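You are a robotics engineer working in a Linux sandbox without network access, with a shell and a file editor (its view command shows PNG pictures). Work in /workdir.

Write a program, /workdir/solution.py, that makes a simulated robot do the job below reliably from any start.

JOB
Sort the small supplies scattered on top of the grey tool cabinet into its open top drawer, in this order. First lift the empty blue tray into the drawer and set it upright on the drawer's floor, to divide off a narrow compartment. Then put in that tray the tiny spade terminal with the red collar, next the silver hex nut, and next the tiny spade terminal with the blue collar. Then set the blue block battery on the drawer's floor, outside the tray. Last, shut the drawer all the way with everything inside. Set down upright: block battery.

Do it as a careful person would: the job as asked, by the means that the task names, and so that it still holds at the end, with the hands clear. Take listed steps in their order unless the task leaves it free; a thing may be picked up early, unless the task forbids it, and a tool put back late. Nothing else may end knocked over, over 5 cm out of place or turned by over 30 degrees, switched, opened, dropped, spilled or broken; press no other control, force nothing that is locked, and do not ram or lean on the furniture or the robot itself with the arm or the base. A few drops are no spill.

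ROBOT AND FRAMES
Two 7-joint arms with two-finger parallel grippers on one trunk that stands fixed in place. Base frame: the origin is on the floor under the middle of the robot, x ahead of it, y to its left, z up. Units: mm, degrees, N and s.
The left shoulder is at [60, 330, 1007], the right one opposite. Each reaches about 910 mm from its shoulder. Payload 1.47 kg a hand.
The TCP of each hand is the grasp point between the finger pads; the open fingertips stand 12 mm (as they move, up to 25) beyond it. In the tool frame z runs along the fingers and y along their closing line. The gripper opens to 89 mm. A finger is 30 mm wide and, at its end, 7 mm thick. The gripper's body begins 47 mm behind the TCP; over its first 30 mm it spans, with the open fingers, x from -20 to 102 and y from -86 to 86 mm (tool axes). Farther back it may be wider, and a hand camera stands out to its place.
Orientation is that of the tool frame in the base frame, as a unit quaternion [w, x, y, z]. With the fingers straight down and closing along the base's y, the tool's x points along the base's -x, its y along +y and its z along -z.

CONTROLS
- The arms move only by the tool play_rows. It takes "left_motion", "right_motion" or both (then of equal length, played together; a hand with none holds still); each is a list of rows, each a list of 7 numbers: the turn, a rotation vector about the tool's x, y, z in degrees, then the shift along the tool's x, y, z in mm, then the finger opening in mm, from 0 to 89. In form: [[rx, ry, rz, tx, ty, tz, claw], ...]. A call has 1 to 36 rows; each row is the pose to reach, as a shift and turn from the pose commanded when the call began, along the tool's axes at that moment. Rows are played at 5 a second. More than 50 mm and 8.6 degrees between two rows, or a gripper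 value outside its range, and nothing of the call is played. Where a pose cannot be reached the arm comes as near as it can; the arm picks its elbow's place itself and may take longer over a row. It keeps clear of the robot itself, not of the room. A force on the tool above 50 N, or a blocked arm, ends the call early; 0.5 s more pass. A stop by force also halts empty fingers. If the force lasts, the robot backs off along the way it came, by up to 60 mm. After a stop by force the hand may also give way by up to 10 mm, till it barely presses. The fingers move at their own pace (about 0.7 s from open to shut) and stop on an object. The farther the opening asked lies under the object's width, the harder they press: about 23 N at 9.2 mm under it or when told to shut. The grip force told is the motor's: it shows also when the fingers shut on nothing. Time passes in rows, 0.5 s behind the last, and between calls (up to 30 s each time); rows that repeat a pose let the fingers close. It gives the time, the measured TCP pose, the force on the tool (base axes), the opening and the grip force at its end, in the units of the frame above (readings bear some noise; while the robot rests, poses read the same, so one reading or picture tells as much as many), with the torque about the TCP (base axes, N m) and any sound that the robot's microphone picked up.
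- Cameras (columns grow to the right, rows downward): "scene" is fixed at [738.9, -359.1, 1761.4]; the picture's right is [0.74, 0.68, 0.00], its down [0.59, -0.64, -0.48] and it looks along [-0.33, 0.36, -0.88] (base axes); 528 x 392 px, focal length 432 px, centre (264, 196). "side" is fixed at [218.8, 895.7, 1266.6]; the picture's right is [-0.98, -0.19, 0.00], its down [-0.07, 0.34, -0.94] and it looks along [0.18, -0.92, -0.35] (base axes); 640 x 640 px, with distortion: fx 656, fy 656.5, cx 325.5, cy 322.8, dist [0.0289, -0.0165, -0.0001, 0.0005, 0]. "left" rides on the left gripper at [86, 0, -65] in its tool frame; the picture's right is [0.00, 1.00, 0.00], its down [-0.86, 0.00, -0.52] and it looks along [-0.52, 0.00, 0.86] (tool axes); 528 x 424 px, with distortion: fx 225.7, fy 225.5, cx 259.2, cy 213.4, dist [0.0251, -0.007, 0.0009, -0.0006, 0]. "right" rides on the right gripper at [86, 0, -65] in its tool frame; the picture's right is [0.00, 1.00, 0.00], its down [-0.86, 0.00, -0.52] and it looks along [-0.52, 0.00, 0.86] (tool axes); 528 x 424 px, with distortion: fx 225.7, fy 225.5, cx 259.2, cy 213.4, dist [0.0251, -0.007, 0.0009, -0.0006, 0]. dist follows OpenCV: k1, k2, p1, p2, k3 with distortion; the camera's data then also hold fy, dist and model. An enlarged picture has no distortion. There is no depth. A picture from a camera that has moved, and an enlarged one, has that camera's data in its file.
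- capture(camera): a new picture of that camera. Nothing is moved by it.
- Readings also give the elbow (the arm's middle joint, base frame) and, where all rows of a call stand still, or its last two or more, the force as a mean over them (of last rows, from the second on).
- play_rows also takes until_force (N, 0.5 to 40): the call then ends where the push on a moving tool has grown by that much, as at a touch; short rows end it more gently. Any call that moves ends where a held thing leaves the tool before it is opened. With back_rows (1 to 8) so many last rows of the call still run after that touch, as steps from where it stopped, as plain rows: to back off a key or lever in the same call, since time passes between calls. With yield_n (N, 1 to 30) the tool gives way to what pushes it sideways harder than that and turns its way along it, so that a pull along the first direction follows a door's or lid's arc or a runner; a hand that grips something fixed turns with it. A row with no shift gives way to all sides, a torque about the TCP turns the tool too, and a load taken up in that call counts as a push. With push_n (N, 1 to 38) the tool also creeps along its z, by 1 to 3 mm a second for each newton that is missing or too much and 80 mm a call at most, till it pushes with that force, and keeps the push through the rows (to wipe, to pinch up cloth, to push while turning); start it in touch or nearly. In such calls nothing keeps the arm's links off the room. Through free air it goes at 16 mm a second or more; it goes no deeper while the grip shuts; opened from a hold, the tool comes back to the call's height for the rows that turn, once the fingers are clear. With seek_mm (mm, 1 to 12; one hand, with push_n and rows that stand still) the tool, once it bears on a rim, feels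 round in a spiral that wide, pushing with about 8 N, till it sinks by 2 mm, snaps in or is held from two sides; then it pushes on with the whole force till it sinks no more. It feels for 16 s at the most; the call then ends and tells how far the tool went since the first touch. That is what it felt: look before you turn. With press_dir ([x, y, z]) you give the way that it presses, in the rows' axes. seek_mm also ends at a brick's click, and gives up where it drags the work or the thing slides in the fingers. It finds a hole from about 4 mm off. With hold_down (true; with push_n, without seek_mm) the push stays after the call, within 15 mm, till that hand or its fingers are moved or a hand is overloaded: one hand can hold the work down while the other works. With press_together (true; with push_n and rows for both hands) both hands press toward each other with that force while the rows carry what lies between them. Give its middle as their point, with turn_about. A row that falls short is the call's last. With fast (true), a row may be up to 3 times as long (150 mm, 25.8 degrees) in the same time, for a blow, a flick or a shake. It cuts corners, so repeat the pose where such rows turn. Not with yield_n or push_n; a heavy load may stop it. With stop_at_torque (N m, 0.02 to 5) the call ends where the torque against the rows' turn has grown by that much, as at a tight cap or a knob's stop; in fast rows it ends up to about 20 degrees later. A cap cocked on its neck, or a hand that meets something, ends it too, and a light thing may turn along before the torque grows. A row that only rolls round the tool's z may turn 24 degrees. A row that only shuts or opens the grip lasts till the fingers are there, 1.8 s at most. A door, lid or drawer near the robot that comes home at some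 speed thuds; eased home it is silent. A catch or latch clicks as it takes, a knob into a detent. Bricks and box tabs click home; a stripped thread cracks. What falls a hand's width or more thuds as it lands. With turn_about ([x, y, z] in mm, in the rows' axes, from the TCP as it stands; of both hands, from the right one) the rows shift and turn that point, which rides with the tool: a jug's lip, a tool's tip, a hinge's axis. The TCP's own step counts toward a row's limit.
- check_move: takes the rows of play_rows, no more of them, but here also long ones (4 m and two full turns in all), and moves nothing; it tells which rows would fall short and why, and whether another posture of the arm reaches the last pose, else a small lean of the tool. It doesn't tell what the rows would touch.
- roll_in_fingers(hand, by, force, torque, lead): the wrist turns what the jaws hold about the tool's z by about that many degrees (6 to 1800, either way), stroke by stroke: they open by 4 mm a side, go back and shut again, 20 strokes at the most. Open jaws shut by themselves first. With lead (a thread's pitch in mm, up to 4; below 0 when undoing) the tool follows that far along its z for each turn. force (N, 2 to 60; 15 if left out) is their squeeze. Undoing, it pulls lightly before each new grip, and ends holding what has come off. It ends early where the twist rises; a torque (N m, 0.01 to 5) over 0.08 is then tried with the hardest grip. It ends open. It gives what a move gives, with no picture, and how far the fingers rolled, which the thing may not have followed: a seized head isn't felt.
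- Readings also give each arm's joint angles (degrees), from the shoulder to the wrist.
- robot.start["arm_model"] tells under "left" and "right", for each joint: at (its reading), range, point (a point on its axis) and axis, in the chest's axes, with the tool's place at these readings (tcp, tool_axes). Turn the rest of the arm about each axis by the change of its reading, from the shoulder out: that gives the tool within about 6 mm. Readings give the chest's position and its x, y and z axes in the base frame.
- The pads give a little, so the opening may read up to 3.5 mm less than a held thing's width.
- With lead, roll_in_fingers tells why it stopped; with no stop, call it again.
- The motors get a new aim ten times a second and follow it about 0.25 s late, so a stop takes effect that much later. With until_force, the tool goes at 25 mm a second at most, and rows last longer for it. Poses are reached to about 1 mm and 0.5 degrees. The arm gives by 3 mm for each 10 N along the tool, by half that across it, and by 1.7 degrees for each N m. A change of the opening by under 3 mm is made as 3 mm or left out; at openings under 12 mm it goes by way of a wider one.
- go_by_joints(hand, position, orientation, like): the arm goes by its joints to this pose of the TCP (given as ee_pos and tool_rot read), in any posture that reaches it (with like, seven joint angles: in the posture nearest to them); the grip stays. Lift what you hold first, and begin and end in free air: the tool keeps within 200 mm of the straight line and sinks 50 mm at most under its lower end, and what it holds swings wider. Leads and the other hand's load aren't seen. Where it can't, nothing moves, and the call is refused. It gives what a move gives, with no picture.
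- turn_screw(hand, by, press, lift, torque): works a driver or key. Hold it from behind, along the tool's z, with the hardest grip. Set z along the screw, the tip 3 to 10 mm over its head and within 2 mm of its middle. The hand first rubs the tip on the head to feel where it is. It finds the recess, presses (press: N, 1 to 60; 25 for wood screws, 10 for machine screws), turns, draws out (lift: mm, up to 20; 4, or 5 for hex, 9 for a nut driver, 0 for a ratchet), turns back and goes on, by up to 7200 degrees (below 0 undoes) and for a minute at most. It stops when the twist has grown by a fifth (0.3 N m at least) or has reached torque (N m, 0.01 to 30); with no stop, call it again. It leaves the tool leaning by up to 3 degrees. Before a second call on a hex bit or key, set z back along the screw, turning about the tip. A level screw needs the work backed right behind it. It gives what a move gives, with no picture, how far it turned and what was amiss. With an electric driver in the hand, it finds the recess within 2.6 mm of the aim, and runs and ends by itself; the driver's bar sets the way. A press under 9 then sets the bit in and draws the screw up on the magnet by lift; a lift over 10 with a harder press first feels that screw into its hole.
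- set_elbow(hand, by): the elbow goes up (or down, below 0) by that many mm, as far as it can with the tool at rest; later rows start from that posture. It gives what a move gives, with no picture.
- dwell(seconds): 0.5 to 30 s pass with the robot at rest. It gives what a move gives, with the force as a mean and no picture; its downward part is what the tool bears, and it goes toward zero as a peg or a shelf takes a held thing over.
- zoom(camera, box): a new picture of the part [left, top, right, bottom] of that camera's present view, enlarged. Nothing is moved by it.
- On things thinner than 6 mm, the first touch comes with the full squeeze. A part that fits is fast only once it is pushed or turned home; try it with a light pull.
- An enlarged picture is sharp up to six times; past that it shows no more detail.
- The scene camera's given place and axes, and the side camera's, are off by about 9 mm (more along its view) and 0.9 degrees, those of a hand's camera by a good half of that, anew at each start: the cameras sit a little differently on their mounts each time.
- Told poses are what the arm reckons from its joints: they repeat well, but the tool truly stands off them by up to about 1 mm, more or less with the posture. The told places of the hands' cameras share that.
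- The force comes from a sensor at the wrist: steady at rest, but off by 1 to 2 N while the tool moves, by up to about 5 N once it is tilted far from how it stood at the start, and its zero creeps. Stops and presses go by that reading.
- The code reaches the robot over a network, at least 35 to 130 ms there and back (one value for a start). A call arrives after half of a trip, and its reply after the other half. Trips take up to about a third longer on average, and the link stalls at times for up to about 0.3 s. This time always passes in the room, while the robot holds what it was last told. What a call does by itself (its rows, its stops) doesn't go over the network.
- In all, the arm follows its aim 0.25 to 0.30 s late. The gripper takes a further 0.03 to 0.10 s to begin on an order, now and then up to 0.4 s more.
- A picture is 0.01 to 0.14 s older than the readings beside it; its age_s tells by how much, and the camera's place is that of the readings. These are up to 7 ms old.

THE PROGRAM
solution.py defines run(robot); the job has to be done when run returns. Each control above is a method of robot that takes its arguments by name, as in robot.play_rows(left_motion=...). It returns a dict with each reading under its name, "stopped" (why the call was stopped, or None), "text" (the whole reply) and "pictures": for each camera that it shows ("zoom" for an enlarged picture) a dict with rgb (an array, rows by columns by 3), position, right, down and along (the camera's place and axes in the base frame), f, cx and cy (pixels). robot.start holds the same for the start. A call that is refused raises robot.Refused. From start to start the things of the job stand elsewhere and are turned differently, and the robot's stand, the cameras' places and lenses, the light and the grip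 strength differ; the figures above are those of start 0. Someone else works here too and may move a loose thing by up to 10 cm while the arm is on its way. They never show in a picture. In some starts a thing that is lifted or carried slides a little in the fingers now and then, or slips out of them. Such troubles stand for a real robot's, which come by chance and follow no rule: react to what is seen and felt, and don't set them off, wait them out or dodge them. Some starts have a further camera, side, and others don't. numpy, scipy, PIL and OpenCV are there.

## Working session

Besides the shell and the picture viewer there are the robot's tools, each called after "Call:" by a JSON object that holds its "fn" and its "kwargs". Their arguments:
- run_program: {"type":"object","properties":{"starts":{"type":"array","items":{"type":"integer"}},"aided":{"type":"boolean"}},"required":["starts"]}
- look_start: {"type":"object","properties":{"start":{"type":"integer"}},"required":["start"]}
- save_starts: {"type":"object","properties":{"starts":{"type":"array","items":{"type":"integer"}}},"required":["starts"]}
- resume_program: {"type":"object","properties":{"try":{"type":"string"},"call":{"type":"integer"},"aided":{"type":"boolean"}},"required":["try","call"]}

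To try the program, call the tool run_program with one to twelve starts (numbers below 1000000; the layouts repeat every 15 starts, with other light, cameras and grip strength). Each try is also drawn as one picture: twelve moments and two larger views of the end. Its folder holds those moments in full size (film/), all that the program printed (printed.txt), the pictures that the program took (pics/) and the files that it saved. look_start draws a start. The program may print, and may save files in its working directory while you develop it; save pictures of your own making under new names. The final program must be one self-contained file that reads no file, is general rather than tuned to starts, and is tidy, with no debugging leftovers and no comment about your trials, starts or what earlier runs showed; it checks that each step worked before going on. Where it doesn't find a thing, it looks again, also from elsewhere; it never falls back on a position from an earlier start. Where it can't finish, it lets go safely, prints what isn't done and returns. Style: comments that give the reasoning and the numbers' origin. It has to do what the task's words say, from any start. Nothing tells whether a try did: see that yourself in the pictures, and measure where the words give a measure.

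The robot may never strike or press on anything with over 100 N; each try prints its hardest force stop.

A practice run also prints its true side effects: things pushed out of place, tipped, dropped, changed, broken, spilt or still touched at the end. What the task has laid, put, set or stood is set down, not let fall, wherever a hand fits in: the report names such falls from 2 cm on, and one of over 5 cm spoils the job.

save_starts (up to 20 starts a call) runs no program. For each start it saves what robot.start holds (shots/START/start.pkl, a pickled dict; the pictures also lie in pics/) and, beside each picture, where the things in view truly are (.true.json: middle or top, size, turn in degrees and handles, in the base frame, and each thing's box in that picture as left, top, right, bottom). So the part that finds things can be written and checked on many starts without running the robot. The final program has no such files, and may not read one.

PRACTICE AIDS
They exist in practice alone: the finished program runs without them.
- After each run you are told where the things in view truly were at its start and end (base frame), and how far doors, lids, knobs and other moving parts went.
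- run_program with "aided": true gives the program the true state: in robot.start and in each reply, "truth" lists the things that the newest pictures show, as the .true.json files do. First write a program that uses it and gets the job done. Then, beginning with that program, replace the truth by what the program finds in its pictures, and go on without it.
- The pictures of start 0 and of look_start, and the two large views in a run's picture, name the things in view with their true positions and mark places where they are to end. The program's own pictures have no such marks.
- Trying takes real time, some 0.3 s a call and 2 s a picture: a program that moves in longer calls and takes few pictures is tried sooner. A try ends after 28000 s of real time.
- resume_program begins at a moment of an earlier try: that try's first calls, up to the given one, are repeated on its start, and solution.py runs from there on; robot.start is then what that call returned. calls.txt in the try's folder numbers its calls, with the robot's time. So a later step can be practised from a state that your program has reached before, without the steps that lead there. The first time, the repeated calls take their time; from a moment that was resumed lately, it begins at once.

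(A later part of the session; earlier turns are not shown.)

```bash
cd /workdir && ls && wc -l src/* && cat dev/build.sh && cat dev/hook.py && cat dev/sumry.py
```

```text
dev
old
pics
runs
shots
solution.py
src
start0
   82 src/p1_geom.py
  204 src/p2_view.py
  131 src/p3_find.py
  213 src/p4_things.py
  275 src/p5_arm.py
  550 src/p6_job.py
 1455 total
#!/bin/bash
cd /workdir; if [ "$1" = final ]; then cat src/p*.py > solution.py; else cat src/p*.py dev/hook.py $1 > solution.py; fi; python3 -c "import ast;ast.parse(open('solution.py').read())"


# ---- development logging (not part of the final program) ----
import pickle as _pk, sys as _sys, time as _time, traceback as _tb
_run=run
_LOG=open('log.txt','w'); _N=[0]; _PICS=[]; _TRUTH=[None]
def _log(*a):
    with np.printoptions(precision=1,suppress=True,linewidth=250): print(*a,file=_LOG,flush=True)
def _short(v):
    if isinstance(v,Thing): return 'Thing(%.1f,%.1f z%.0f yaw%.0f s%.2f%s)'%(*v.xy,v.z,v.yaw,v.score,'' if v.size is None else ' h%.0f'%v.size[2])
    if isinstance(v,Pose): return 'Pose(%.1f,%.1f,%.1f y%.0f p%.0f r%.0f)'%(*v.position,v.yaw,v.pitch,v.roll)
    if isinstance(v,Grasp): return 'Grasp(%s o%s c%.1f)'%(_short(v.pose),v.opening,v.cost)
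    if isinstance(v,Hold): return 'Hold(%s)'%np.round(v.middle,1)
    if isinstance(v,Arm): return v.name
    if isinstance(v,View): return 'view%d'%getattr(v,'n',-1)
    if isinstance(v,(list,tuple)): return '['+' '.join(_short(x) for x in v[:5])+']'
    if isinstance(v,float): return '%.1f'%v
    if isinstance(v,np.ndarray): return str(np.round(v,1)) if v.size<8 else 'arr'
    if callable(v): return 'f'
    return str(v)[:80]
def _trace(cls,name):
    f=getattr(cls,name)
    def g(*a,**k):
        t=_time.process_time()
        try: r=f(*a,**k)
        except Exception as e:
            _log('  !',name,_short(a[1:2]),repr(e)[:200]); raise
        _log('  >',name,_short(a[1:]),'->',_short(r),'%.1fs'%(_time.process_time()-t)); return r
    setattr(cls,name,g)
for _n in ('sightings','sight','plan_grasp','pick_up','plan_setting','set_down','is_stowed','recover','locate','remeasure'):
    if hasattr(Job,_n): _trace(Job,_n)
_ov=overlap
def overlap(*a):
    r=_ov(*a); _log('  overlap %.2f'%r); return r
_vi=View.__init__
def _vinit(s,picture,camera,opening):
    _vi(s,picture,camera,opening); s.n=len(_PICS)
    _PICS.append(({**{k:(cv2.imencode('.png',v)[1] if k=='rgb' else v) for k,v in picture.items()},'truth':_TRUTH[0],'hold':_JOB[0].hold and _JOB[0].hold.kind},camera,opening))
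    _log('  view',s.n,s.rgb.shape[:2],'f%.0f'%s.focal[0],np.round(s.told_place))
View.__init__=_vinit
class _Robot:
    def __init__(s,r): s._r=r; s.start=r.start; s.Refused=r.Refused; s.min_elbow=0
    def __getattr__(s,name):
        f=getattr(s._r,name)
        def g(**k):
            _N[0]+=1; rep=f(**k); _TRUTH[0]=rep.get('truth')
            if name not in('capture','zoom'):
                h='left' if 'left_motion' in k or k.get('hand')=='left' else 'right'
                s.min_elbow=min(s.min_elbow,rep['right_elbow'][1])
                extra=[l for l in rep['text'].split('\n') if not l.startswith(('time_s','left_','right_','chest','left joints','right joints','truth')) and l!=rep['stopped']]
                _log(_N[0],'t%.1f'%rep['time_s'],h[0],len(k.get(h+'_motion',[])),'uf%s'%k['until_force'] if 'until_force' in k else '',rep[h+'_ee_pos'],'F',rep[h+'_force'],'w',rep[h+'_grip_width'],rep[h+'_grasp_force'],'q3 %.0f q4 %.0f q7 %.0f ey %.0f'%(rep[h+'_joint angles'][2],rep[h+'_joint angles'][3],rep[h+'_joint angles'][6],rep[h+'_elbow'][1]),('TOUCH' if 'as was asked' in rep['stopped'] else rep['stopped']) if rep['stopped'] else '',*extra)
            j=_JOB[0] if _JOB else None
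            if j and j.hold and 'truth' in rep and j.busy and name=='play_rows':
                n=j.busy.name; w,*xyz=rep[n+'_tool_rot']; R=Rotation.from_quat([*xyz,w]).as_matrix()
                for t in rep['truth']:
                    if t['name']==_NAMES[j.hold.kind]: _log('     held',(np.array(t['centre'])-rep[n+'_ee_pos'])@R,'thought',j.hold.middle,'yaw',t.get('yaw'),'tilt',t.get('tilt'),t['centre'])
            return rep
        return g
_NAMES={'tray':'small parts tray','red terminal':'red spade terminal','blue terminal':'blue spade terminal','nut':'hex nut','battery':'block battery'}
_ji=Job.__init__; _JOB=[]
def _jinit(s,r): _ji(s,r); _JOB.append(s)
Job.__init__=_jinit
def run(robot):
    r=_Robot(robot)
    try: _run(r)
    finally:
        j=_JOB[0]; c=j.cabinet
        _log('END min elbow y',r.min_elbow,'cab',c and (c.origin,c.yaw,c.panel),[a.camera.mount for a in j.arms.values()])
        _pk.dump({'pics':[(p,vars(c),o) for p,c,o in _PICS],'cab':c and vars(c),'clutter':j.clutter and j.clutter.maps[1]<0},open('pics.pkl','wb'))
# compact per-run summary from logs
import sys,re,glob,numpy as np
for d in sys.argv[1:]:
    L=open(d+'/log.txt').read().split('\n'); print('==',d.split('/')[-1],[l[:22] for l in L if l.startswith('END')])
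    prev=None
    for i,l in enumerate(L):
        if l.startswith('     held'):
            m=re.match(r'\s+held \[(.*?)\] thought \[(.*?)\] yaw (\S+) tilt (\S+) (.*)',l); a=np.array(m[1].split(),float); b=np.array(m[2].split(),float); t=float(m[4])
            if prev is not None and prev[1]==m[2] and (np.linalg.norm(a-prev[0])>2.2 or abs(t-prev[2])>3): print('   slide',L[i-1][:44],'|',prev[0],'->',a,'tilt',prev[2],'->',t,m[5])
            prev=(a,m[2],t)
        elif l.startswith('  !') and not l.startswith('  ! locate [zz'): print('  ',L[i-1][:70] if not L[i-1].startswith('     held') else L[i-2][:70],'\n     ',l.strip()[:130])
        elif 'overlap' in l and float(l.split()[1])<0.8: print('  ',l)
        elif 'heard' in l and 'click' not in l: print('  ',l[:50],l[l.index('heard'):][:60])
```

```bash
cd /workdir && cat src/p1_geom.py src/p2_view.py src/p3_find.py
```

```text
from dataclasses import astuple, dataclass, field, replace
from functools import cached_property, lru_cache
from itertools import islice, product

import cv2
import numpy as np
from scipy.optimize import least_squares
from scipy.spatial.transform import Rotation

# ---------------------------------------------------------------------------
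# Sizes in mm.  Those of the furniture and the things were taken by touch and
# from enlarged pictures; where anything stands is found anew in every run.
# ---------------------------------------------------------------------------
TOP = 960.0             # the mat on top of the cabinet
RIM_TOP = 970.0         # the rim round the mat
RIM_WIDTH = 8.0
CABINET_WIDTH = 680.0
CABINET_DEPTH = 460.0
FLOOR = 799.0           # the drawer's floor
DRAWER_WIDTH = 600.0    # inside
PANEL_TOP = 930.6       # the drawer's front panel
PANEL_THICK = 16.0
LINER = 4.0             # the drawer's own front wall, behind the panel
HANDLE_OUT = 32.0       # how far the pull stands before the panel
TRAY = np.array([130.0, 90.0, 22.0])
TRAY_WALL = 3.0
TRAY_FLOOR = 3.0
BATTERY = np.array([26.0, 17.5, 45.0])   # the case, without its 3 mm snaps
TERMINAL = np.array([22.0, 8.0, 5.0])
NUT = np.array([11.5, 11.5, 5.0])        # across its corners

# The robot, from its description and its arm model.
SIDE = {"left": 1, "right": -1}
CAMERA = np.array([86.0, 0.0, -65.0])    # hand camera in the tool frame
CAMERA_LEAN = 31.0      # the tool leaning so much makes that camera look straight down
WRIST = (76.0, 247.0)   # the wrist joint lies this far beside and behind the TCP
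REACH = 639.0           # from shoulder to wrist: 10 mm short of a straight arm
# Fingertips beyond the TCP against the opening, felt on the mat.
TIP_BY_OPENING = ([0, 15, 25, 40, 60, 89], [24.6, 25.4, 25.2, 24.3, 21.3, 12.6])
UP = np.array([0.0, 0.0, 1.0])


def turn(axis, degrees):
    return Rotation.from_euler(axis, degrees, degrees=True).as_matrix()


def heading(degrees):
    """Level unit vector in that direction."""
    return turn("z", degrees)[:, 0]


def wrap(degrees, period=360.0):
    return (degrees + period / 2) % period - period / 2


def tip_length(opening):
    return float(np.interp(opening, *TIP_BY_OPENING))


def hand_boxes(opening):
    """The hand as boxes (low corner, high corner) in the tool frame, read off
    its outline in enlarged side pictures.  The first two are the finger ends."""
    half, tip = opening / 2, tip_length(opening)
    knuckle = float(np.interp(opening, [0, 20, 89], [56, 61, 86]))
    sided = [((-15, half, tip - 9), (15, half + 7, tip)),
             ((-15, half, tip - 40), (15, half + 13, tip - 9)),
             ((-15, half, tip - 52), (15, half + 20, tip - 40)),
             ((-12, half, tip - 62), (12, (half + 20 + knuckle) / 2, tip - 52)),
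             ((-12, half, -95), (12, knuckle, tip - 62))]
    boxes = []
    for low, high in sided:
        boxes += [(low, high), ((low[0], -high[1], low[2]), (high[0], -low[1], high[2]))]
    boxes += [((-24, -51, -75), (24, 51, -47)),      # body
              ((-38, -51, -190), (38, 56, -75)),     # body and flange
              ((-54, -20, -123), (-28, 20, -84)),    # box on the hand's back
              ((38, -14, -130), (108, 14, -66))]     # camera and its stalk
    return np.array(boxes, float)


def corners(low, high):
    return np.array([[x, y, z] for x in (low[0], high[0])
                     for y in (low[1], high[1]) for z in (low[2], high[2])], float)


# ---------------------------------------------------------------------------
# Pictures
# ---------------------------------------------------------------------------
class Grid:
    """A level patch of the world as an image: rows along x, columns along y."""

    def __init__(self, x0, x1, y0, y1, cell):
        self.origin, self.cell = np.array([x0, y0], float), cell
        self.shape = int(round((x1 - x0) / cell)) + 1, int(round((y1 - y0) / cell)) + 1
        self.xy = self.world(*np.indices(self.shape))

    @classmethod
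    def around(cls, point, half, cell):
        return cls(point[0] - half, point[0] + half, point[1] - half, point[1] + half, cell)

    def world(self, row, col):
        return self.origin + self.cell * np.stack([row, col], -1)

    def points(self, z):
        return np.dstack([self.xy, np.full(self.shape, z)])


@dataclass
class Camera:
    """What is learnt about a hand camera: its error on the mount (turn in degrees and
    shift in mm, camera axes) and the gains that take out its colour cast."""
    mount: np.ndarray = field(default_factory=lambda: np.zeros(6))
    gains: np.ndarray = field(default_factory=lambda: np.ones(3))


class View:
    """A hand camera's picture, taken with the fingers at that opening."""

    def __init__(self, picture, camera, opening):
        self.rgb = np.ascontiguousarray(picture["rgb"], np.uint8)
        self.told_axes = np.column_stack([picture[k] for k in ("right", "down", "along")])
        self.told_place = np.array(picture["position"], float)
        self.focal = np.array([picture["f"], picture.get("fy", picture["f"])], float)
        self.centre = np.array([picture["cx"], picture["cy"]], float)
        self.dist = np.array(picture.get("dist", np.zeros(5)), float)
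        self.camera, self.mount, self.opening = camera, camera.mount, opening

    @property
    def axes(self):
        return self.told_axes @ Rotation.from_rotvec(self.mount[:3], degrees=True).as_matrix()

    @property
    def place(self):
        return self.told_place + self.told_axes @ self.mount[3:]

    def _warp(self, xy):
        k1, k2, p1, p2, k3 = self.dist
        x, y = xy[..., 0], xy[..., 1]
        r2 = x * x + y * y
        gain = 1 + r2 * (k1 + r2 * (k2 + r2 * k3))
        return np.stack([x * gain + 2 * p1 * x * y + p2 * (r2 + 2 * x * x),
                         y * gain + p1 * (r2 + 2 * y * y) + 2 * p2 * x * y], -1)

    def _pixel(self, local):
        # The lens model holds only in the field of view, so what lies outside is held off.
        flat = np.clip(local[..., :2] / np.maximum(local[..., 2:], 1e-3), -1.5, 1.5)
        return self._warp(flat) * self.focal + self.centre

    def pixel(self, points):
        return self._pixel((np.asarray(points, float) - self.place) @ self.axes)

    def at_height(self, pixels, z):
        """Where the rays of these pixels meet the level plane at z."""
        seen = (np.asarray(pixels, float) - self.centre) / self.focal
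        flat = seen
        for _ in range(4):
            flat = flat + seen - self._warp(flat)
        ray = np.concatenate([flat, np.ones_like(flat[..., :1])], -1) @ self.axes.T
        return self.place + ray * (z - self.place[2]) / ray[..., 2:]

    def tool_pixel(self, points):
        """Pixels of points that are given in the tool frame."""
        s, c = np.sin(np.radians(CAMERA_LEAN)), np.cos(np.radians(CAMERA_LEAN))
        told = (np.asarray(points, float) - CAMERA) @ np.array([[0, -c, -s], [1, 0, 0], [0, -s, c]])
        return self._pixel(Rotation.from_rotvec(self.mount[:3], degrees=True)
                           .apply(told - self.mount[3:], inverse=True))

    def unhidden(self):
        """The pixels that the hand itself does not cover."""
        free = np.ones(self.rgb.shape[:2], np.uint8)
        # An unmeasured mount may be 5 mm off, a measured one about 1.5.
        pad = 1.5 if self.mount.any() else 5.0
        for low, high in hand_boxes(self.opening)[:11]:
            outline = self.tool_pixel(corners(low - pad, high + pad)).astype(np.int32)
            cv2.fillConvexPoly(free, cv2.convexHull(outline), 0)
        return free

    def sample(self, image, points):
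        """The image's values at these world points (a 2-D array of them), and which are in sight."""
        u, v = np.moveaxis(self.pixel(points).astype(np.float32), -1, 0).copy()
        free = self.unhidden()
        free[[0, -1]] = free[:, [0, -1]] = 0
        return (cv2.remap(image, u, v, cv2.INTER_LINEAR, borderMode=cv2.BORDER_REPLICATE),
                cv2.remap(free, u, v, cv2.INTER_NEAREST) > 0)

    def plan(self, grid, z):
        """The picture laid onto the level plane at z."""
        return self.sample((self.rgb * self.camera.gains).astype(np.float32), grid.points(z))


def blur(image, sigma):
    return cv2.GaussianBlur(image, (0, 0), sigma)


def blur_within(image, mask, sigma):
    weight = mask.astype(np.float32)
    return blur(image * weight, sigma) / np.maximum(blur(weight, sigma), 1e-3)


def disc(radius):
    return cv2.getStructuringElement(cv2.MORPH_ELLIPSE, (2 * int(radius) + 1,) * 2)


def morph(mask, operation, radius):
    return cv2.morphologyEx(mask.astype(np.uint8), operation, disc(radius)) > 0


def blobs(mask):
    """Each connected part of a mask, as (rows, columns)."""
    count, labels, stats, _ = cv2.connectedComponentsWithStats(mask.astype(np.uint8))
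    for k in range(1, count):
        left, top, width, height, _ = stats[k]
        rows, cols = np.nonzero(labels[top:top + height, left:left + width] == k)
        yield rows + top, cols + left


def mat_grain(view, grid):
    """The mat's cloudy pattern in plan, and where the view shows bare mat."""
    rgb, seen = view.plan(grid, TOP)
    rgb = blur(rgb, 1.0)
    light = np.log(rgb.mean(2) + 8)
    level = cv2.medianBlur(np.clip(light * 40, 0, 255).astype(np.uint8), 41) / 40
    tint = (rgb[..., 2] - rgb[..., 0]) / (rgb.mean(2) + 20)
    slope = np.hypot(cv2.Sobel(light, cv2.CV_32F, 1, 0), cv2.Sobel(light, cv2.CV_32F, 0, 1)) / 8
    # Whatever stands on the mat has sharper edges or more colour than the pattern.
    bare = (seen & (slope < 0.05) & (np.abs(light - level) < 0.35)
            & (np.abs(tint - np.median(tint[seen])) < 0.15))
    bare = morph(bare, cv2.MORPH_ERODE, 4)
    grain = (blur_within(light, bare, 1.3) - blur_within(light, bare, 7)) * bare
    return grain.astype(np.float32), bare


def match_grain(first, second, grid, reach):
    """World points at which two plans show the same patch of mat."""
    (grain_a, bare_a), (grain_b, bare_b) = first, second
    half, pairs = 20, []
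    for row in range(half + reach, grid.shape[0] - half - reach, 16):
        for col in range(half + reach, grid.shape[1] - half - reach, 16):
            patch = np.s_[row - half:row + half + 1, col - half:col + half + 1]
            if min(bare_a[patch].mean(), bare_b[patch].mean()) < 0.85:
                continue
            window = grain_b[row - half - reach:row + half + reach + 1,
                             col - half - reach:col + half + reach + 1]
            score = cv2.matchTemplate(window, grain_a[patch], cv2.TM_CCOEFF_NORMED)
            r, c = np.unravel_index(score.argmax(), score.shape)
            if score[r, c] > 0.55 and 0 < r < 2 * reach and 0 < c < 2 * reach:
                pairs.append([grid.world(row, col),
                              grid.world(row + r - reach + vertex(score[r - 1:r + 2, c]),
                                         col + c - reach + vertex(score[r, c - 1:c + 2]))])
    return np.array(pairs).reshape(-1, 2, 2)


def vertex(three):
    """Offset of a parabola's peak from the middle one of three samples."""
    bend = three[0] - 2 * three[1] + three[2]
    return 0.5 * (three[0] - three[2]) / bend if bend < 0 else 0.0


def calibrate(views):
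    """Measure a hand camera's mount error from views with different wrist turns:
    only with the right mount do they agree on where each patch of the mat lies.
    Returns the number of patches that agree within 1 mm."""
    mount = views[0].mount
    grid = Grid.around(np.mean([view.place for view in views], axis=0), 270, 1.0)
    spread = np.array([0.6] * 3 + [4.0] * 3)    # the stated size of the error
    for reach in (22, 6):
        plans = [mat_grain(view, grid) for view in views]
        links = []
        for i in range(len(views)):
            for j in range(i):
                pairs = match_grain(plans[i], plans[j], grid, reach)
                pairs = np.dstack([pairs, np.full(pairs.shape[:2], TOP)])
                links.append((views[i], views[i].pixel(pairs[:, 0]),
                              views[j], views[j].pixel(pairs[:, 1])))

        def misses(guess):
            mount[:] = guess
            gaps = [a.at_height(pa, TOP) - b.at_height(pb, TOP) for a, pa, b, pb in links]
            return np.concatenate([np.vstack(gaps)[:, :2].ravel(), guess / spread])

        for scale in (4.0, 1.5, 0.7):
            mount[:] = least_squares(misses, mount.copy(), loss="cauchy", f_scale=scale).x
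    # The mat is grey, which gives the colour cast.
    grey = np.median(np.vstack([view.plan(grid, TOP)[0][bare]
                                for view, (_, bare) in zip(views, plans)]), axis=0) + 1
    views[0].camera.gains *= grey.mean() / grey
    return int((np.hypot(*misses(mount.copy())[:-6].reshape(-1, 2).T) < 1.0).sum())


# ---------------------------------------------------------------------------
# The cabinet
# ---------------------------------------------------------------------------
class Cabinet:
    """Its frame: origin in the middle of the top's front edge, u into it, v to the left."""

    def __init__(self, origin, yaw):
        self.origin, self.yaw = np.array(origin, float), yaw
        self.panel = 0.0    # u of the inner face of the drawer's front panel

    def world(self, u, v, z=None):
        xy = self.origin + np.stack(np.broadcast_arrays(u, v), -1) @ turn("z", self.yaw)[:2, :2].T
        return xy if z is None else np.concatenate([xy, np.full_like(xy[..., :1], z)], -1)

    def local(self, xy):
        uv = (np.asarray(xy, float)[..., :2] - self.origin) @ turn("z", self.yaw)[:2, :2]
        return uv[..., 0], uv[..., 1]

    def on_mat(self, xy, margin=0.0):
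        u, v = self.local(xy)
        inset = RIM_WIDTH + margin
        return (u > inset) & (u < CABINET_DEPTH - inset) & (np.abs(v) < CABINET_WIDTH / 2 - inset)

    def in_drawer(self, xy, margin=0.0, beyond=0.0):
        """Over the drawer's floor, as far as it is open (and `beyond` that, under the top)."""
        u, v = self.local(xy)
        return ((u > self.panel + LINER + margin) & (u < beyond - margin)
                & (np.abs(v) < DRAWER_WIDTH / 2 - margin))

    def floor_in_sight(self, view, xy, margin=0.0):
        """The same, as far as the front rail lets that view reach."""
        u = self.local(view.place)[0]
        return self.in_drawer(xy, margin, min(-u * (z - FLOOR) / (view.place[2] - z) for z in (PANEL_TOP, RIM_TOP)))


def edge_profile(views, cabinet, z, u, v, axis):
    """How much lighter it gets toward rising u (axis 0) or v (axis 1), on average
    along the other direction.  Steps are capped, so only a long edge counts."""
    points = cabinet.world(*np.meshgrid(u, v, indexing="ij"), z)
    total, count = 0.0, 0.0
    for view in views:
        light, seen = view.sample(np.log(view.rgb.mean(2, dtype=np.float32) + 8), points)
        step = np.roll(light, -2, axis) - np.roll(light, 2, axis)
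        seen = np.roll(seen, -2, axis) & np.roll(seen, 2, axis)
        total = total + (np.tanh(step) * seen).sum(1 - axis)
        count = count + seen.sum(1 - axis)
    profile = total / np.maximum(count, 30)
    profile[:2] = profile[-2:] = 0
    return profile


def find_cabinet(views):
    """The pale rim frames the dark mat: find the place and turn of that frame."""
    inner_width, inner_depth = (int(size - 2 * RIM_WIDTH) for size in (CABINET_WIDTH, CABINET_DEPTH))
    middle = np.mean([view.place[:2] for view in views], axis=0)
    half_height = (TOP + RIM_TOP) / 2
    u, v = np.arange(-380.0, 460.0), np.arange(-520.0, 520.0)
    found = []
    for yaw in np.arange(-8.0, 8.1, 1.0):
        frame = Cabinet(middle, yaw)
        along = edge_profile(views, frame, half_height, u, np.arange(-220.0, 220.0, 8), 0)
        across = edge_profile(views, frame, half_height, np.arange(-140.0, 200.0, 8), v, 1)
        front = along[inner_depth:] - along[:-inner_depth]
        right = across[inner_width:] - across[:-inner_width]
        found.append((front.max() + right.max(), yaw,
                      frame.world(u[front.argmax()] - RIM_WIDTH, v[right.argmax()] + inner_width / 2)))
    strength, yaw, origin = max(found, key=lambda item: item[0])
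    return Cabinet(origin, yaw) if strength > 0.6 else None


def refine_front(views, cabinet):
    """From over the drawer the rim's upper inner edge stands sharp against the mat."""
    u, places = np.arange(-4.0, 22.0, 0.5), []
    for side in (-1, 1):
        profile = -edge_profile(views, cabinet, RIM_TOP, u, side * np.arange(60.0, 280.0, 4), 0)
        peak = profile > 0.6 * profile.max()
        places.append(np.average(u[peak], weights=profile[peak]) - RIM_WIDTH)
    cabinet.origin = cabinet.world(np.mean(places), 0.0)
    cabinet.yaw += np.degrees(np.arctan2(places[0] - places[1], 340.0))


def find_panel(views, cabinet):
    """u of the drawer panel's inner face.  Going inward, the bright pull begins
    and, a known way on, the pale panel gives way to the black inside."""
    u, v = np.arange(-420.0, 30.0), np.arange(-200.0, 200.0, 4)
    pull = edge_profile(views, cabinet, PANEL_TOP - 2.5, u, v, 0)
    inside = -edge_profile(views, cabinet, PANEL_TOP, u, v, 0)
    span = int(HANDLE_OUT + PANEL_THICK)
    both = pull[:-span] + inside[span:]
    return u[both.argmax()] + span if both.max() > 0.5 else None


def sharp_things(view, grid, z, region, slope):
    """In plan, what stands out from a plain grey ground by a sharp edge or by colour."""
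    rgb, seen = view.plan(grid, z)
    seen = morph(seen & region, cv2.MORPH_ERODE, 3 / grid.cell)
    if not seen.any():
        return seen, seen
    rgb = blur(rgb, 1.0 / grid.cell)
    light = np.log(rgb.mean(2) + 12)
    edge = np.hypot(cv2.Sobel(light, cv2.CV_32F, 1, 0), cv2.Sobel(light, cv2.CV_32F, 0, 1)) / 8
    colour = np.ptp(rgb, axis=2) / (rgb.mean(2) + 25)
    return seen & ((edge > slope * grid.cell) | (colour > 0.3)), seen


def drawer_clutter(views, cabinet, grid):
    """The cells of the grid that things in the drawer cover."""
    floor = Grid(*np.ravel([(c.min(), c.max()) for c in np.moveaxis(grid.xy, -1, 0)]), 1.0)
    outlines = []
    for view in views:
        marks, seen = sharp_things(view, floor, FLOOR, cabinet.floor_in_sight(view, floor.xy, 3), 0.06)
        filled = np.zeros(floor.shape, np.uint8)
        for rows, cols in blobs(morph(marks, cv2.MORPH_CLOSE, 4)):
            if max(np.ptp(rows), np.ptp(cols)) > 22:    # smaller marks are stains
                cv2.fillConvexPoly(filled, cv2.convexHull(np.column_stack([cols, rows])), 1)
        outlines.append((view, filled, seen.astype(np.uint8)))
    covered = np.zeros(grid.shape, bool)
    for height in (8.0, 28.0):
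        # A place is taken if it lies inside an outline in every view that sees it.
        votes, voters = 0, 0
        for view, filled, seen in outlines:
            eye = view.place
            behind = eye[:2] + (grid.xy - eye[:2]) * (eye[2] - FLOOR) / (eye[2] - FLOOR - height)
            rows, cols = np.moveaxis((behind - floor.origin).astype(np.float32), -1, 0).copy()
            sees = cv2.remap(seen, cols, rows, cv2.INTER_NEAREST)
            voters = voters + sees
            votes = votes + sees * cv2.remap(filled, cols, rows, cv2.INTER_NEAREST)
        covered |= (votes == voters) & (votes > 0)
    return covered
```

```bash
cd /workdir && cat src/p4_things.py src/p5_arm.py
```

```text
# ---------------------------------------------------------------------------
# The things
# ---------------------------------------------------------------------------
@dataclass
class Thing:
    xy: np.ndarray
    z: float            # the surface it rests on
    yaw: float          # of its long side; toward a terminal's blade or a lying battery's snaps
    size: np.ndarray    # length, width and height as it lies
    score: float = 0.0  # of a sighting: higher is surer

    @property
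    def middle(self):
        return np.array([*self.xy, self.z + self.size[2] / 2])

    @property
    def toppled(self):
        return self.size[0] == BATTERY[2]

    @property
    def axes(self):
        """Its own axes, whose z is up when it stands as it should."""
        if not self.toppled:
            return turn("z", self.yaw)
        return turn("z", self.yaw) @ turn("y", 90) @ turn("z", 90 if self.size[1] > self.size[2] else 0)

    def covers(self, xy, margin=0.0):
        """Which of these points lie under it, grown by the margin."""
        local = (xy - self.xy) @ turn("z", self.yaw)[:2, :2]
        return (np.abs(local) < self.size[:2] / 2 + margin).all(-1)

    def sole(self):
        """Points all over its underside, but for the corners, which are round."""
        half = self.size[:2] / 2
        spread = np.reshape(np.meshgrid(*(np.linspace(-h, h, 2 + int(h / 2)) for h in half)), (2, -1)).T
        spread = spread[np.abs(spread).sum(1) < half.sum() - half.min() / 7]
        return np.column_stack([self.xy + spread @ turn("z", self.yaw)[:2, :2].T, np.full(len(spread), self.z + 1)])


DIRECTIONS = np.array([heading(angle)[:2] for angle in np.arange(0, 360, 7.5)])
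BATTERY_LYING = (BATTERY[[2, 0, 1]], BATTERY[[2, 1, 0]])


def redness(rgb):
    other = rgb[..., 1:].max(-1)
    return (rgb[..., 0] - other) / (rgb[..., 0] + other + 20)


def blueness(rgb):
    return (rgb[..., 2] - rgb[..., 0]) / (rgb[..., 2] + rgb[..., 0] + 20)


def lightness(level):
    """Steps in this count alike in shade and in glare, where the camera squeezes them together."""
    return np.log((level + 10) / (290 - np.minimum(level, 260)))


def ground_level(image, grid, width=30.0):
    """The plain ground under things much smaller than that width."""
    step = max(1, int(round(1 / grid.cell)))
    coarse = np.clip(image[::step, ::step], 0, 255).astype(np.uint8)
    level = cv2.medianBlur(coarse, int(width / (step * grid.cell)) | 1)
    return cv2.resize(level, image.shape[1::-1]).astype(np.float32)


def fit_box(eye, outline, cut, z, size, radius):
    """Fit a round-cornered box that stands at height z to its outline in plan.  Both are
    compared by how far they reach in each direction; points marked `cut` lie at the
    edge of sight and don't count."""
    reach = outline @ DIRECTIONS.T
    usable = reach.max(0) > np.max(reach[cut], axis=0, initial=-np.inf) + 0.5
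    if usable.mean() < 0.5:
        return None
    directions, reach = DIRECTIONS[usable], reach.max(0)[usable]
    gain = (eye[2] - z) / (eye[2] - z - size[2])    # the top is nearer to the eye
    eye_reach = directions @ eye[:2]

    def misses(pose):
        sides = np.abs(directions @ turn("z", pose[2])[:2, :2]) @ (size[:2] / 2 - radius)
        foot = directions @ pose[:2] + sides + radius
        return np.maximum(foot, eye_reach + gain * (foot - eye_reach)) + pose[3] - reach

    # The fourth unknown is the millimetre or so that blur adds to or takes from the outline.
    best = min((least_squares(misses, [*outline.mean(0), yaw, 0.0], loss="cauchy", f_scale=1.0,
                              bounds=([-np.inf] * 3 + [-1.5], [np.inf] * 3 + [1.5]))
                for yaw in (0, 45, 90, 135)), key=lambda fit: fit.cost)
    misfit = np.percentile(np.abs(best.fun), 75)
    return Thing(best.x[:2], z, wrap(best.x[2], 180), size, usable.mean() - misfit)


def find_boxes(kind, view, grid, z, region):
    """The tray or the battery: blue patches of the right area that a box of its size fits."""
    rgb, seen = view.plan(grid, z)
    colour = blueness(blur(rgb, 0.5 / grid.cell))
    inner = morph(np.pad(seen, 1), cv2.MORPH_ERODE, 2 / grid.cell)[1:-1, 1:-1]
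    if kind == "tray":
        shapes, radius, areas, worst = [TRAY], 11.0, (4000, 25000), 2.5
    else:
        shapes, radius, areas, worst = [BATTERY, *BATTERY_LYING], 2.5, (220, 3500), 2.0
    found = []
    # A wall nearby mirrors some of the blue, and glare can wash most of it out of a level face.
    for threshold in (0.24, 0.16, 0.08):
        blue = morph((colour > threshold) & seen, cv2.MORPH_CLOSE, 1 / grid.cell).astype(np.uint8)
        for contour in cv2.findContours(blue, cv2.RETR_EXTERNAL, cv2.CHAIN_APPROX_NONE)[0]:
            if not areas[0] < cv2.contourArea(contour) * grid.cell ** 2 < areas[1]:
                continue
            cols, rows = contour[:, 0].T
            fits = [fit_box(view.place, grid.world(rows, cols), ~inner[rows, cols], z, size, radius)
                    for size in shapes]
            fit = max(filter(None, fits), key=lambda thing: thing.score, default=None)
            if fit and fit.score > 1 - worst and region(fit.xy):
                found.append(toward_snaps(fit, view) if fit.toppled else fit)
    return found


def overlap(view, thing):
    """How well the picture's blue matches that box, from 0 to 1.  It works with little of it in sight."""
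    def shape(margin):
        half = thing.size / 2 + margin
        mask = np.zeros(view.rgb.shape[:2], np.uint8)
        outline = view.pixel(thing.middle + corners(-half, half) @ turn("z", thing.yaw).T)
        return cv2.fillConvexPoly(mask, cv2.convexHull(outline.astype(np.int32)), 1) & view.unhidden() > 0

    blue = (blueness(view.rgb * view.camera.gains) > 0.1) & shape(np.array([8, 8, 0]))
    return (blue & shape(0)).sum() / max((blue | shape(0)).sum(), 1)


def toward_snaps(battery, view):
    """The lying battery, its yaw toward the end where the two pale snaps stand out."""
    # They are 13 mm apart along the case's wide side and 7 mm across.
    snaps = np.array([[[side * 6.5 + across, 0, length] for side in (-1, 1) for across in (-2, 0, 2)]
                      for length in (23.5, 24.5)])
    ends = [battery, replace(battery, yaw=battery.yaw + 180)]
    pale = view.rgb.min(2).astype(np.float32)
    return max(ends, key=lambda end: view.sample(pale, end.middle + snaps @ end.axes.T)[0].mean())


def find_terminals(kind, view, grid, z, region):
    """A coloured collar, about 11 x 5 mm, with the pale blade on one end of it."""
    rgb, seen = view.plan(grid, z + 2.5)
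    rgb = blur(rgb, 0.3 / grid.cell)
    ground = ground_level(rgb, grid)
    if kind == "red terminal":
        colour = redness(rgb)
    else:
        colour = blueness(rgb) - np.maximum(blueness(ground) - 0.05, 0)
    pale = lightness(rgb.min(2)) - lightness(ground.min(2))
    inner = morph(seen, cv2.MORPH_ERODE, 2 / grid.cell)
    found = []
    for rows, cols in blobs(morph((colour > 0.13) & seen, cv2.MORPH_CLOSE, 1 / grid.cell)):
        points = grid.world(rows, cols)
        collar = points.mean(0)
        if not (12 < len(rows) * grid.cell ** 2 < 150 and np.ptp(points, axis=0).max() < 20
                and inner[rows, cols].all() and region(collar)):
            continue
        # The blade's middle lies 11 mm from the collar's, on the collar's long axis.
        axis = np.linalg.svd(points - collar, full_matrices=False)[2][0]
        offsets = grid.xy - collar
        blades = []
        for way in (axis, -axis):
            near = seen & (np.linalg.norm(offsets - 11 * way, axis=2) < 7)
            weights = np.clip((pale[near] - 0.35) / 0.7, 0, 1)
            blades.append((weights.sum() * grid.cell ** 2, weights @ offsets[near] + 1e-3 * way))
        metal, way = max(blades, key=lambda blade: blade[0])
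        way = way / np.linalg.norm(way) if metal > 8 else axis * np.sign(way @ axis)
        found.append(Thing(collar + 5.5 * way, z, np.degrees(np.arctan2(way[1], way[0])), TERMINAL,
                           np.percentile(colour[rows, cols], 80) + min(metal / 40, 1) / 2))
    return found


def find_nuts(view, grid, z, region):
    """A pale ring (10 mm across the flats, 5 mm bore) with plain ground all round it."""
    rgb, seen = view.plan(grid, z + 5)
    light = lightness(blur(rgb[..., 0], 0.3 / grid.cell))   # red: blue ground is dark in it

    def circle(image, radius, every):
        """The image at that distance from each cell, for each direction."""
        return np.array([cv2.warpAffine(image, np.array([[1, 0, way[1]], [0, 1, way[0]]]), grid.shape[::-1],
                                        flags=cv2.INTER_LINEAR | cv2.WARP_INVERSE_MAP,
                                        borderMode=cv2.BORDER_REPLICATE)
                         for way in DIRECTIONS[::every] * radius / grid.cell])

    ring, outside = circle(light, 3.9, 4), circle(light, 9.0, 4)
    # A low quantile over the directions: a blade or a letter is pale only on some sides.
    stands_out = np.sort(ring - outside, axis=0)[2]
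    hollow = np.sort(ring, axis=0)[2:].mean(0) - blur(light, 0.6 / grid.cell)
    score = np.minimum(stands_out, 3 * hollow + 0.05)
    score *= morph(seen, cv2.MORPH_ERODE, 8 / grid.cell)
    # The battery's snaps are rings too, but on blue that the ground further out lacks.
    blue = blueness(rgb)
    score[blur(blue, 5 / grid.cell) - ground_level(100 + 100 * blue, grid, 60) / 100 + 1 > 0.08] = 0
    found = []
    peaks = (score > 0.12) & (score == cv2.dilate(score, disc(6 / grid.cell)))
    for row, col in zip(*np.nonzero(peaks)):
        # The score has a flat top, so its middle is taken.
        near = (np.linalg.norm(grid.xy - grid.xy[row, col], axis=2) < 2.5) & (score > 0.5 * score[row, col])
        xy = grid.xy[near].mean(0)
        if region(xy):
            found.append(Thing(xy, z, 0.0, NUT, float(score[row, col])))
    return found


def find(kind, view, grid, z, region):
    """Every likely sighting of that thing on the surface at z, where region(xy) holds."""
    if kind in ("tray", "battery"):
        found = find_boxes(kind, view, grid, z, region)
    elif kind == "nut":
        found = find_nuts(view, grid, z, region)
    else:
        found = find_terminals(kind, view, grid, z, region)
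    return sorted(found, key=lambda thing: -thing.score)


# ---------------------------------------------------------------------------
# Arms
# ---------------------------------------------------------------------------
class Mishap(Exception):
    """A step didn't go as planned; it can be tried again."""


class GiveUp(Exception):
    """The job can't be finished."""


FINGERS_DOWN = np.diag([1.0, -1.0, -1.0])


@dataclass(frozen=True)
class Pose:
    """The TCP with the fingers down and the camera's side (tool x) toward `yaw`, then
    tilted about the tool's x (roll) and y (pitch; above 0 the camera's side rises).
    yaw is not wrapped: it tells which way round the wrist has to turn."""
    position: np.ndarray
    yaw: float
    pitch: float = 0.0
    roll: float = 0.0

    @classmethod
    def of(cls, position, axes):
        """From a rotation matrix; yaw comes out within 180 degrees of 0."""
        normal = np.cross(-UP, axes[:, 2])
        sine = np.linalg.norm(normal)
        lean = Rotation.from_rotvec(normal * np.arctan2(sine, -axes[2, 2]) / max(sine, 1e-9))
        plumb = lean.as_matrix().T @ axes
        roll, pitch, _ = Rotation.from_matrix(plumb.T @ axes).as_rotvec(degrees=True)
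        return cls(np.array(position, float), np.degrees(np.arctan2(plumb[1, 0], plumb[0, 0])), pitch, roll)

    @classmethod
    def putting(cls, tool_point, world_point, yaw, pitch=0.0, roll=0.0):
        """The pose that brings a point of the tool frame to a point of the world."""
        pose = cls(np.zeros(3), yaw, pitch, roll)
        return pose.moved(world_point - pose.axes @ tool_point)

    @cached_property
    def axes(self):
        tilt = Rotation.from_rotvec([self.roll, self.pitch, 0], degrees=True).as_matrix()
        return turn("z", self.yaw) @ FINGERS_DOWN @ tilt

    def moved(self, shift):
        return replace(self, position=self.position + shift)

    def at_height(self, z):
        return self.moved((z - self.position[2]) * UP)

    def world(self, tool_points):
        return self.position + tool_points @ self.axes.T

    def tips_at(self, z, opening):
        """Raised or lowered till the lowest corner of a fingertip is at that height."""
        side, tip = opening / 2 + 7, tip_length(opening)
        return self.moved((z - self.world(corners((-15, -side, tip), (15, side, tip)))[:, 2].min()) * UP)

    def toward(self, other, share):
        return Pose(*(a + share * (b - a) for a, b in zip(astuple(self), astuple(other))))


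class Arm:
    def __init__(self, robot, name):
        self.robot, self.name, self.camera = robot, name, Camera()
        self.readings = robot.start
        self.opening = min(89.0, self.width)    # as commanded
        self.model = {key: np.array(value, float) for key, value in robot.start["arm_model"][name].items()}
        self.chest = np.array(robot.start["chest position"]), np.transpose(robot.start["chest axes"])
        self.shoulder = self.links(self.joints)[0][0]
        # A wall stands close on the right.  Until the cabinet tells where, the elbow keeps near the shoulder.
        self.least_elbow_y = -abs(self.shoulder[1]) - 30

    @property
    def width(self):
        return self.readings[self.name + "_grip_width"]

    @property
    def joints(self):
        return np.array(self.readings[self.name + "_joint angles"], float)

    @property
    def pose(self):
        w, *xyz = self.readings[self.name + "_tool_rot"]
        pose = Pose.of(self.readings[self.name + "_ee_pos"], Rotation.from_quat([*xyz, w]).as_matrix())
        # Joint 7 reads about 0 when the camera's side points away from the shoulder.
        by_joint = self.azimuth(pose.position) + SIDE[self.name] * self.joints[6]
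        return replace(pose, yaw=by_joint + wrap(pose.yaw - by_joint))

    def azimuth(self, point):
        return np.degrees(np.arctan2(point[1] - self.shoulder[1], point[0] - self.shoulder[0]))

    def distance(self, point):
        return np.linalg.norm(point[:2] - self.shoulder[:2])

    def unwound(self, pose):
        outward = self.azimuth(pose.position)
        return replace(pose, yaw=outward + wrap(pose.yaw - outward))

    def wrist(self, pose):
        """The wrist joint from the shoulder, and how far joint 7 stands from its middle."""
        x, y, z = pose.axes.T
        span = pose.position - WRIST[1] * z - self.shoulder
        outward = heading(self.azimuth(self.shoulder + span))
        ahead = np.array([outward @ x, outward @ y])
        ahead /= np.linalg.norm(ahead)
        return span - WRIST[0] * (ahead[0] * x + ahead[1] * y), abs(np.degrees(np.arctan2(ahead[1], ahead[0])))

    def can_take(self, pose):
        """A quick test.  Near joint 7's end (175 degrees) the arm would swing its elbow instead."""
        span, twist = self.wrist(pose)
        return np.linalg.norm(span) < REACH and twist < 145

    def drawn_in(self, pose):
        """The pose, moved toward the shoulder as far as is needed to reach it."""
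        inward = -heading(self.azimuth(pose.position))
        for _ in range(80):
            if np.linalg.norm(self.wrist(pose)[0]) < REACH:
                break
            pose = pose.moved(2 * inward)
        return pose

    def links(self, joints):
        """For these joint angles: a point on each joint's axis, those axes, the TCP and the tool's axes."""
        model, (shift, spin), points, axes = self.model, self.chest, [], []
        turns = Rotation.from_rotvec(model["axis"] * (joints - model["at"])[:, None], degrees=True).as_matrix()
        for point, axis, joint in zip(model["point"], model["axis"], turns):
            points.append(shift + spin @ point)
            axes.append(spin @ axis)
            shift, spin = points[-1] - spin @ joint @ point, spin @ joint
        return np.array(points), np.array(axes), shift + spin @ model["tcp"], spin @ model["tool_axes"].T

    def can_go(self, *goals):
        """The thorough test.  The arm follows rows with the least joint motion, so its posture on
        the way is known beforehand: no joint may near its end, nor the elbow the wall or the top."""
        joints, (low, high) = self.joints, self.model["range"].T
        least_y = min(self.least_elbow_y, self.links(joints)[0][3, 1] - 3)
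        for pose in self._path(goals, 220.0):
            for _ in range(2):
                points, axes, tcp, tool = self.links(joints)
                miss = [*(pose.position - tcp), *Rotation.from_matrix(pose.axes @ tool.T).as_rotvec()]
                jacobian = np.vstack([np.cross(axes, tcp - points).T, axes.T])
                joints = joints + np.degrees(np.linalg.pinv(jacobian) @ miss)
            if points[3, 1] < least_y or points[3, 2] < TOP + 140 or np.any((joints < low + 8) | (joints > high - 8)):
                return False
        return True

    def _play(self, poses, **options):
        """Play poses as rows, in as many calls as they need.  Returns why it stopped, or None."""
        while poses:
            start, rows = self.pose, []
            for pose in poses[:36]:
                if rows and abs(pose.yaw - start.yaw) > 150:    # a row's turn has to stay under 180
                    break
                rows.append([*Rotation.from_matrix(start.axes.T @ pose.axes).as_rotvec(degrees=True),
                             *((pose.position - start.position) @ start.axes), self.opening])
            self.readings = self.robot.play_rows(**{self.name + "_motion": np.array(rows).tolist()}, **options)
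            if self.readings["stopped"]:
                return self.readings["stopped"]
            poses = poses[len(rows):]
        return None

    def _between(self, start, goal, share):
        """The wrist goes round the shoulder in an arc: a chord would fold the arm and push the elbow back."""
        pose = start.toward(goal, share)
        spans = [self.wrist(each)[0] * [1, 1, 0] for each in (start, goal, pose)]
        first, last, now = np.linalg.norm(spans, axis=1)
        return pose.moved(spans[2] * ((first + share * (last - first)) / now - 1))

    def _path(self, goals, speed):
        """Legs that each start and end slowly, so no corner is cut."""
        poses, start = [], self.pose
        for goal in goals:
            swing = abs(goal.yaw - start.yaw) + np.hypot(goal.pitch - start.pitch, goal.roll - start.roll)
            places = [self._between(start, goal, share).position for share in np.linspace(0, 1, 9)]
            length = 8 * np.linalg.norm(np.diff(places, axis=0), axis=1).max()
            # Five rows a second, each of 8.6 degrees at most.
            count = int(np.ceil(max(length / (speed / 5), swing / 7.8))) + 2
            paces = np.minimum(np.minimum(np.arange(1, count + 1), np.arange(count, 0, -1)), 3)
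            poses += [self._between(start, goal, share) for share in np.cumsum(paces) / paces.sum()]
            start = goal
        return poses

    def move(self, *goals, speed=220.0, opening=None):
        """Go through free air."""
        if opening is not None:
            self.opening = float(opening)
        stopped = self._play(self._path(goals, speed))
        miss = np.linalg.norm(self.pose.position - goals[-1].position)
        if stopped or miss > 12:
            raise Mishap(stopped or f"the {self.name} hand fell short by {miss:.0f} mm")

    def straighten(self):
        """Joints 1 and 3 drift against each other from move to move; undo that, in free air."""
        like = self.joints
        if abs(like[2]) > 12:
            like[0], like[2] = like[0] + like[2], 0.0
            self.readings = self.robot.go_by_joints(
                hand=self.name, position=self.readings[self.name + "_ee_pos"],
                orientation=self.readings[self.name + "_tool_rot"], like=like.tolist())

    def feel(self, goal, force, speed=25.0):
        """Go toward the goal till something pushes back that hard.  True if it did."""
        start = self.pose
        count = max(1, int(np.ceil(np.linalg.norm(goal.position - start.position) / (speed / 5))))
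        stopped = self._play([start.toward(goal, (k + 1) / count) for k in range(count)], until_force=force)
        if stopped and "as much as was asked" not in stopped:
            raise Mishap(stopped)
        return bool(stopped)

    def grip(self, opening):
        self.opening = float(opening)
        stopped = self._play([self.pose] * 3)
        if stopped:
            raise Mishap(stopped)

    def look(self):
        reply = self.robot.capture(camera=self.name)
        return View(reply["pictures"][self.name], self.camera, self.width)

    def look_closely(self, view, point, radius):
        """An enlarged picture of that much round a point of the present view."""
        height, width = view.rgb.shape[:2]
        spots = view.pixel(point + corners([-radius, -radius, 0], [radius, radius, 0]))
        # Past six times, enlarging shows no more.
        half = np.minimum(max(np.ptp(spots, axis=0).max() / 2, width / 12), [width / 2, height / 2])
        middle = np.clip((spots.min(0) + spots.max(0)) / 2, half, [width, height] - half)
        box = np.round([*(middle - half), *(middle + half)]).astype(int).tolist()
        reply = self.robot.zoom(camera=self.name, box=box)
        return View(reply["pictures"]["zoom"], self.camera, self.width)


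# ---------------------------------------------------------------------------
# Room to move
# ---------------------------------------------------------------------------
def edge_points(low, high, spacing):
    ends = corners(low, high)
    return np.vstack([np.linspace(a, b, 2 + int(np.abs(b - a).sum() / spacing))
                      for k, a in enumerate(ends) for b in ends[:k] if np.count_nonzero(a - b) == 1])


@lru_cache(maxsize=None)
def hand_points(opening):
    """Points on the hand's edges, and how much air each should have under it."""
    parts = [edge_points(low, high, 3 if k < 4 else 6) for k, (low, high) in enumerate(hand_boxes(opening))]
    air = np.concatenate([np.full(len(part), 0.0 if k < 2 else 4.0) for k, part in enumerate(parts)])
    return np.vstack(parts), air


class Relief:
    """Heights over a grid.  The hand comes from above, so all below a height counts as solid."""

    def __init__(self, grid, heights):
        self.grid, self.levels = grid, np.unique(heights)
        maps = []
        for level in self.levels:
            solid = (heights >= level).astype(np.uint8)
            outside, inside = (np.minimum(cv2.distanceTransform(mask, cv2.DIST_L2, 5), 99)
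                               for mask in (1 - solid, solid))
            maps.append((outside - inside + solid - 0.5) * grid.cell)
        self.maps = np.array(maps + [np.full(grid.shape, 99.0)])

    def room(self, points, air=0.0, shifts=np.zeros(2)):
        """The least level distance from these points to anything that reaches higher than
        they do; with many shifts, one such distance for each."""
        cells = np.round((points[:, :2] - self.grid.origin + shifts[..., None, :]) / self.grid.cell).astype(int)
        rows, cols = np.moveaxis(np.clip(cells, 0, np.array(self.grid.shape) - 1), -1, 0)
        return self.maps[np.searchsorted(self.levels, points[:, 2] - air, "right"), rows, cols].min(-1)

    def hand_room(self, pose, opening, shifts=np.zeros(2)):
        points, air = hand_points(round(opening))
        return self.room(pose.world(points), air, shifts)
```

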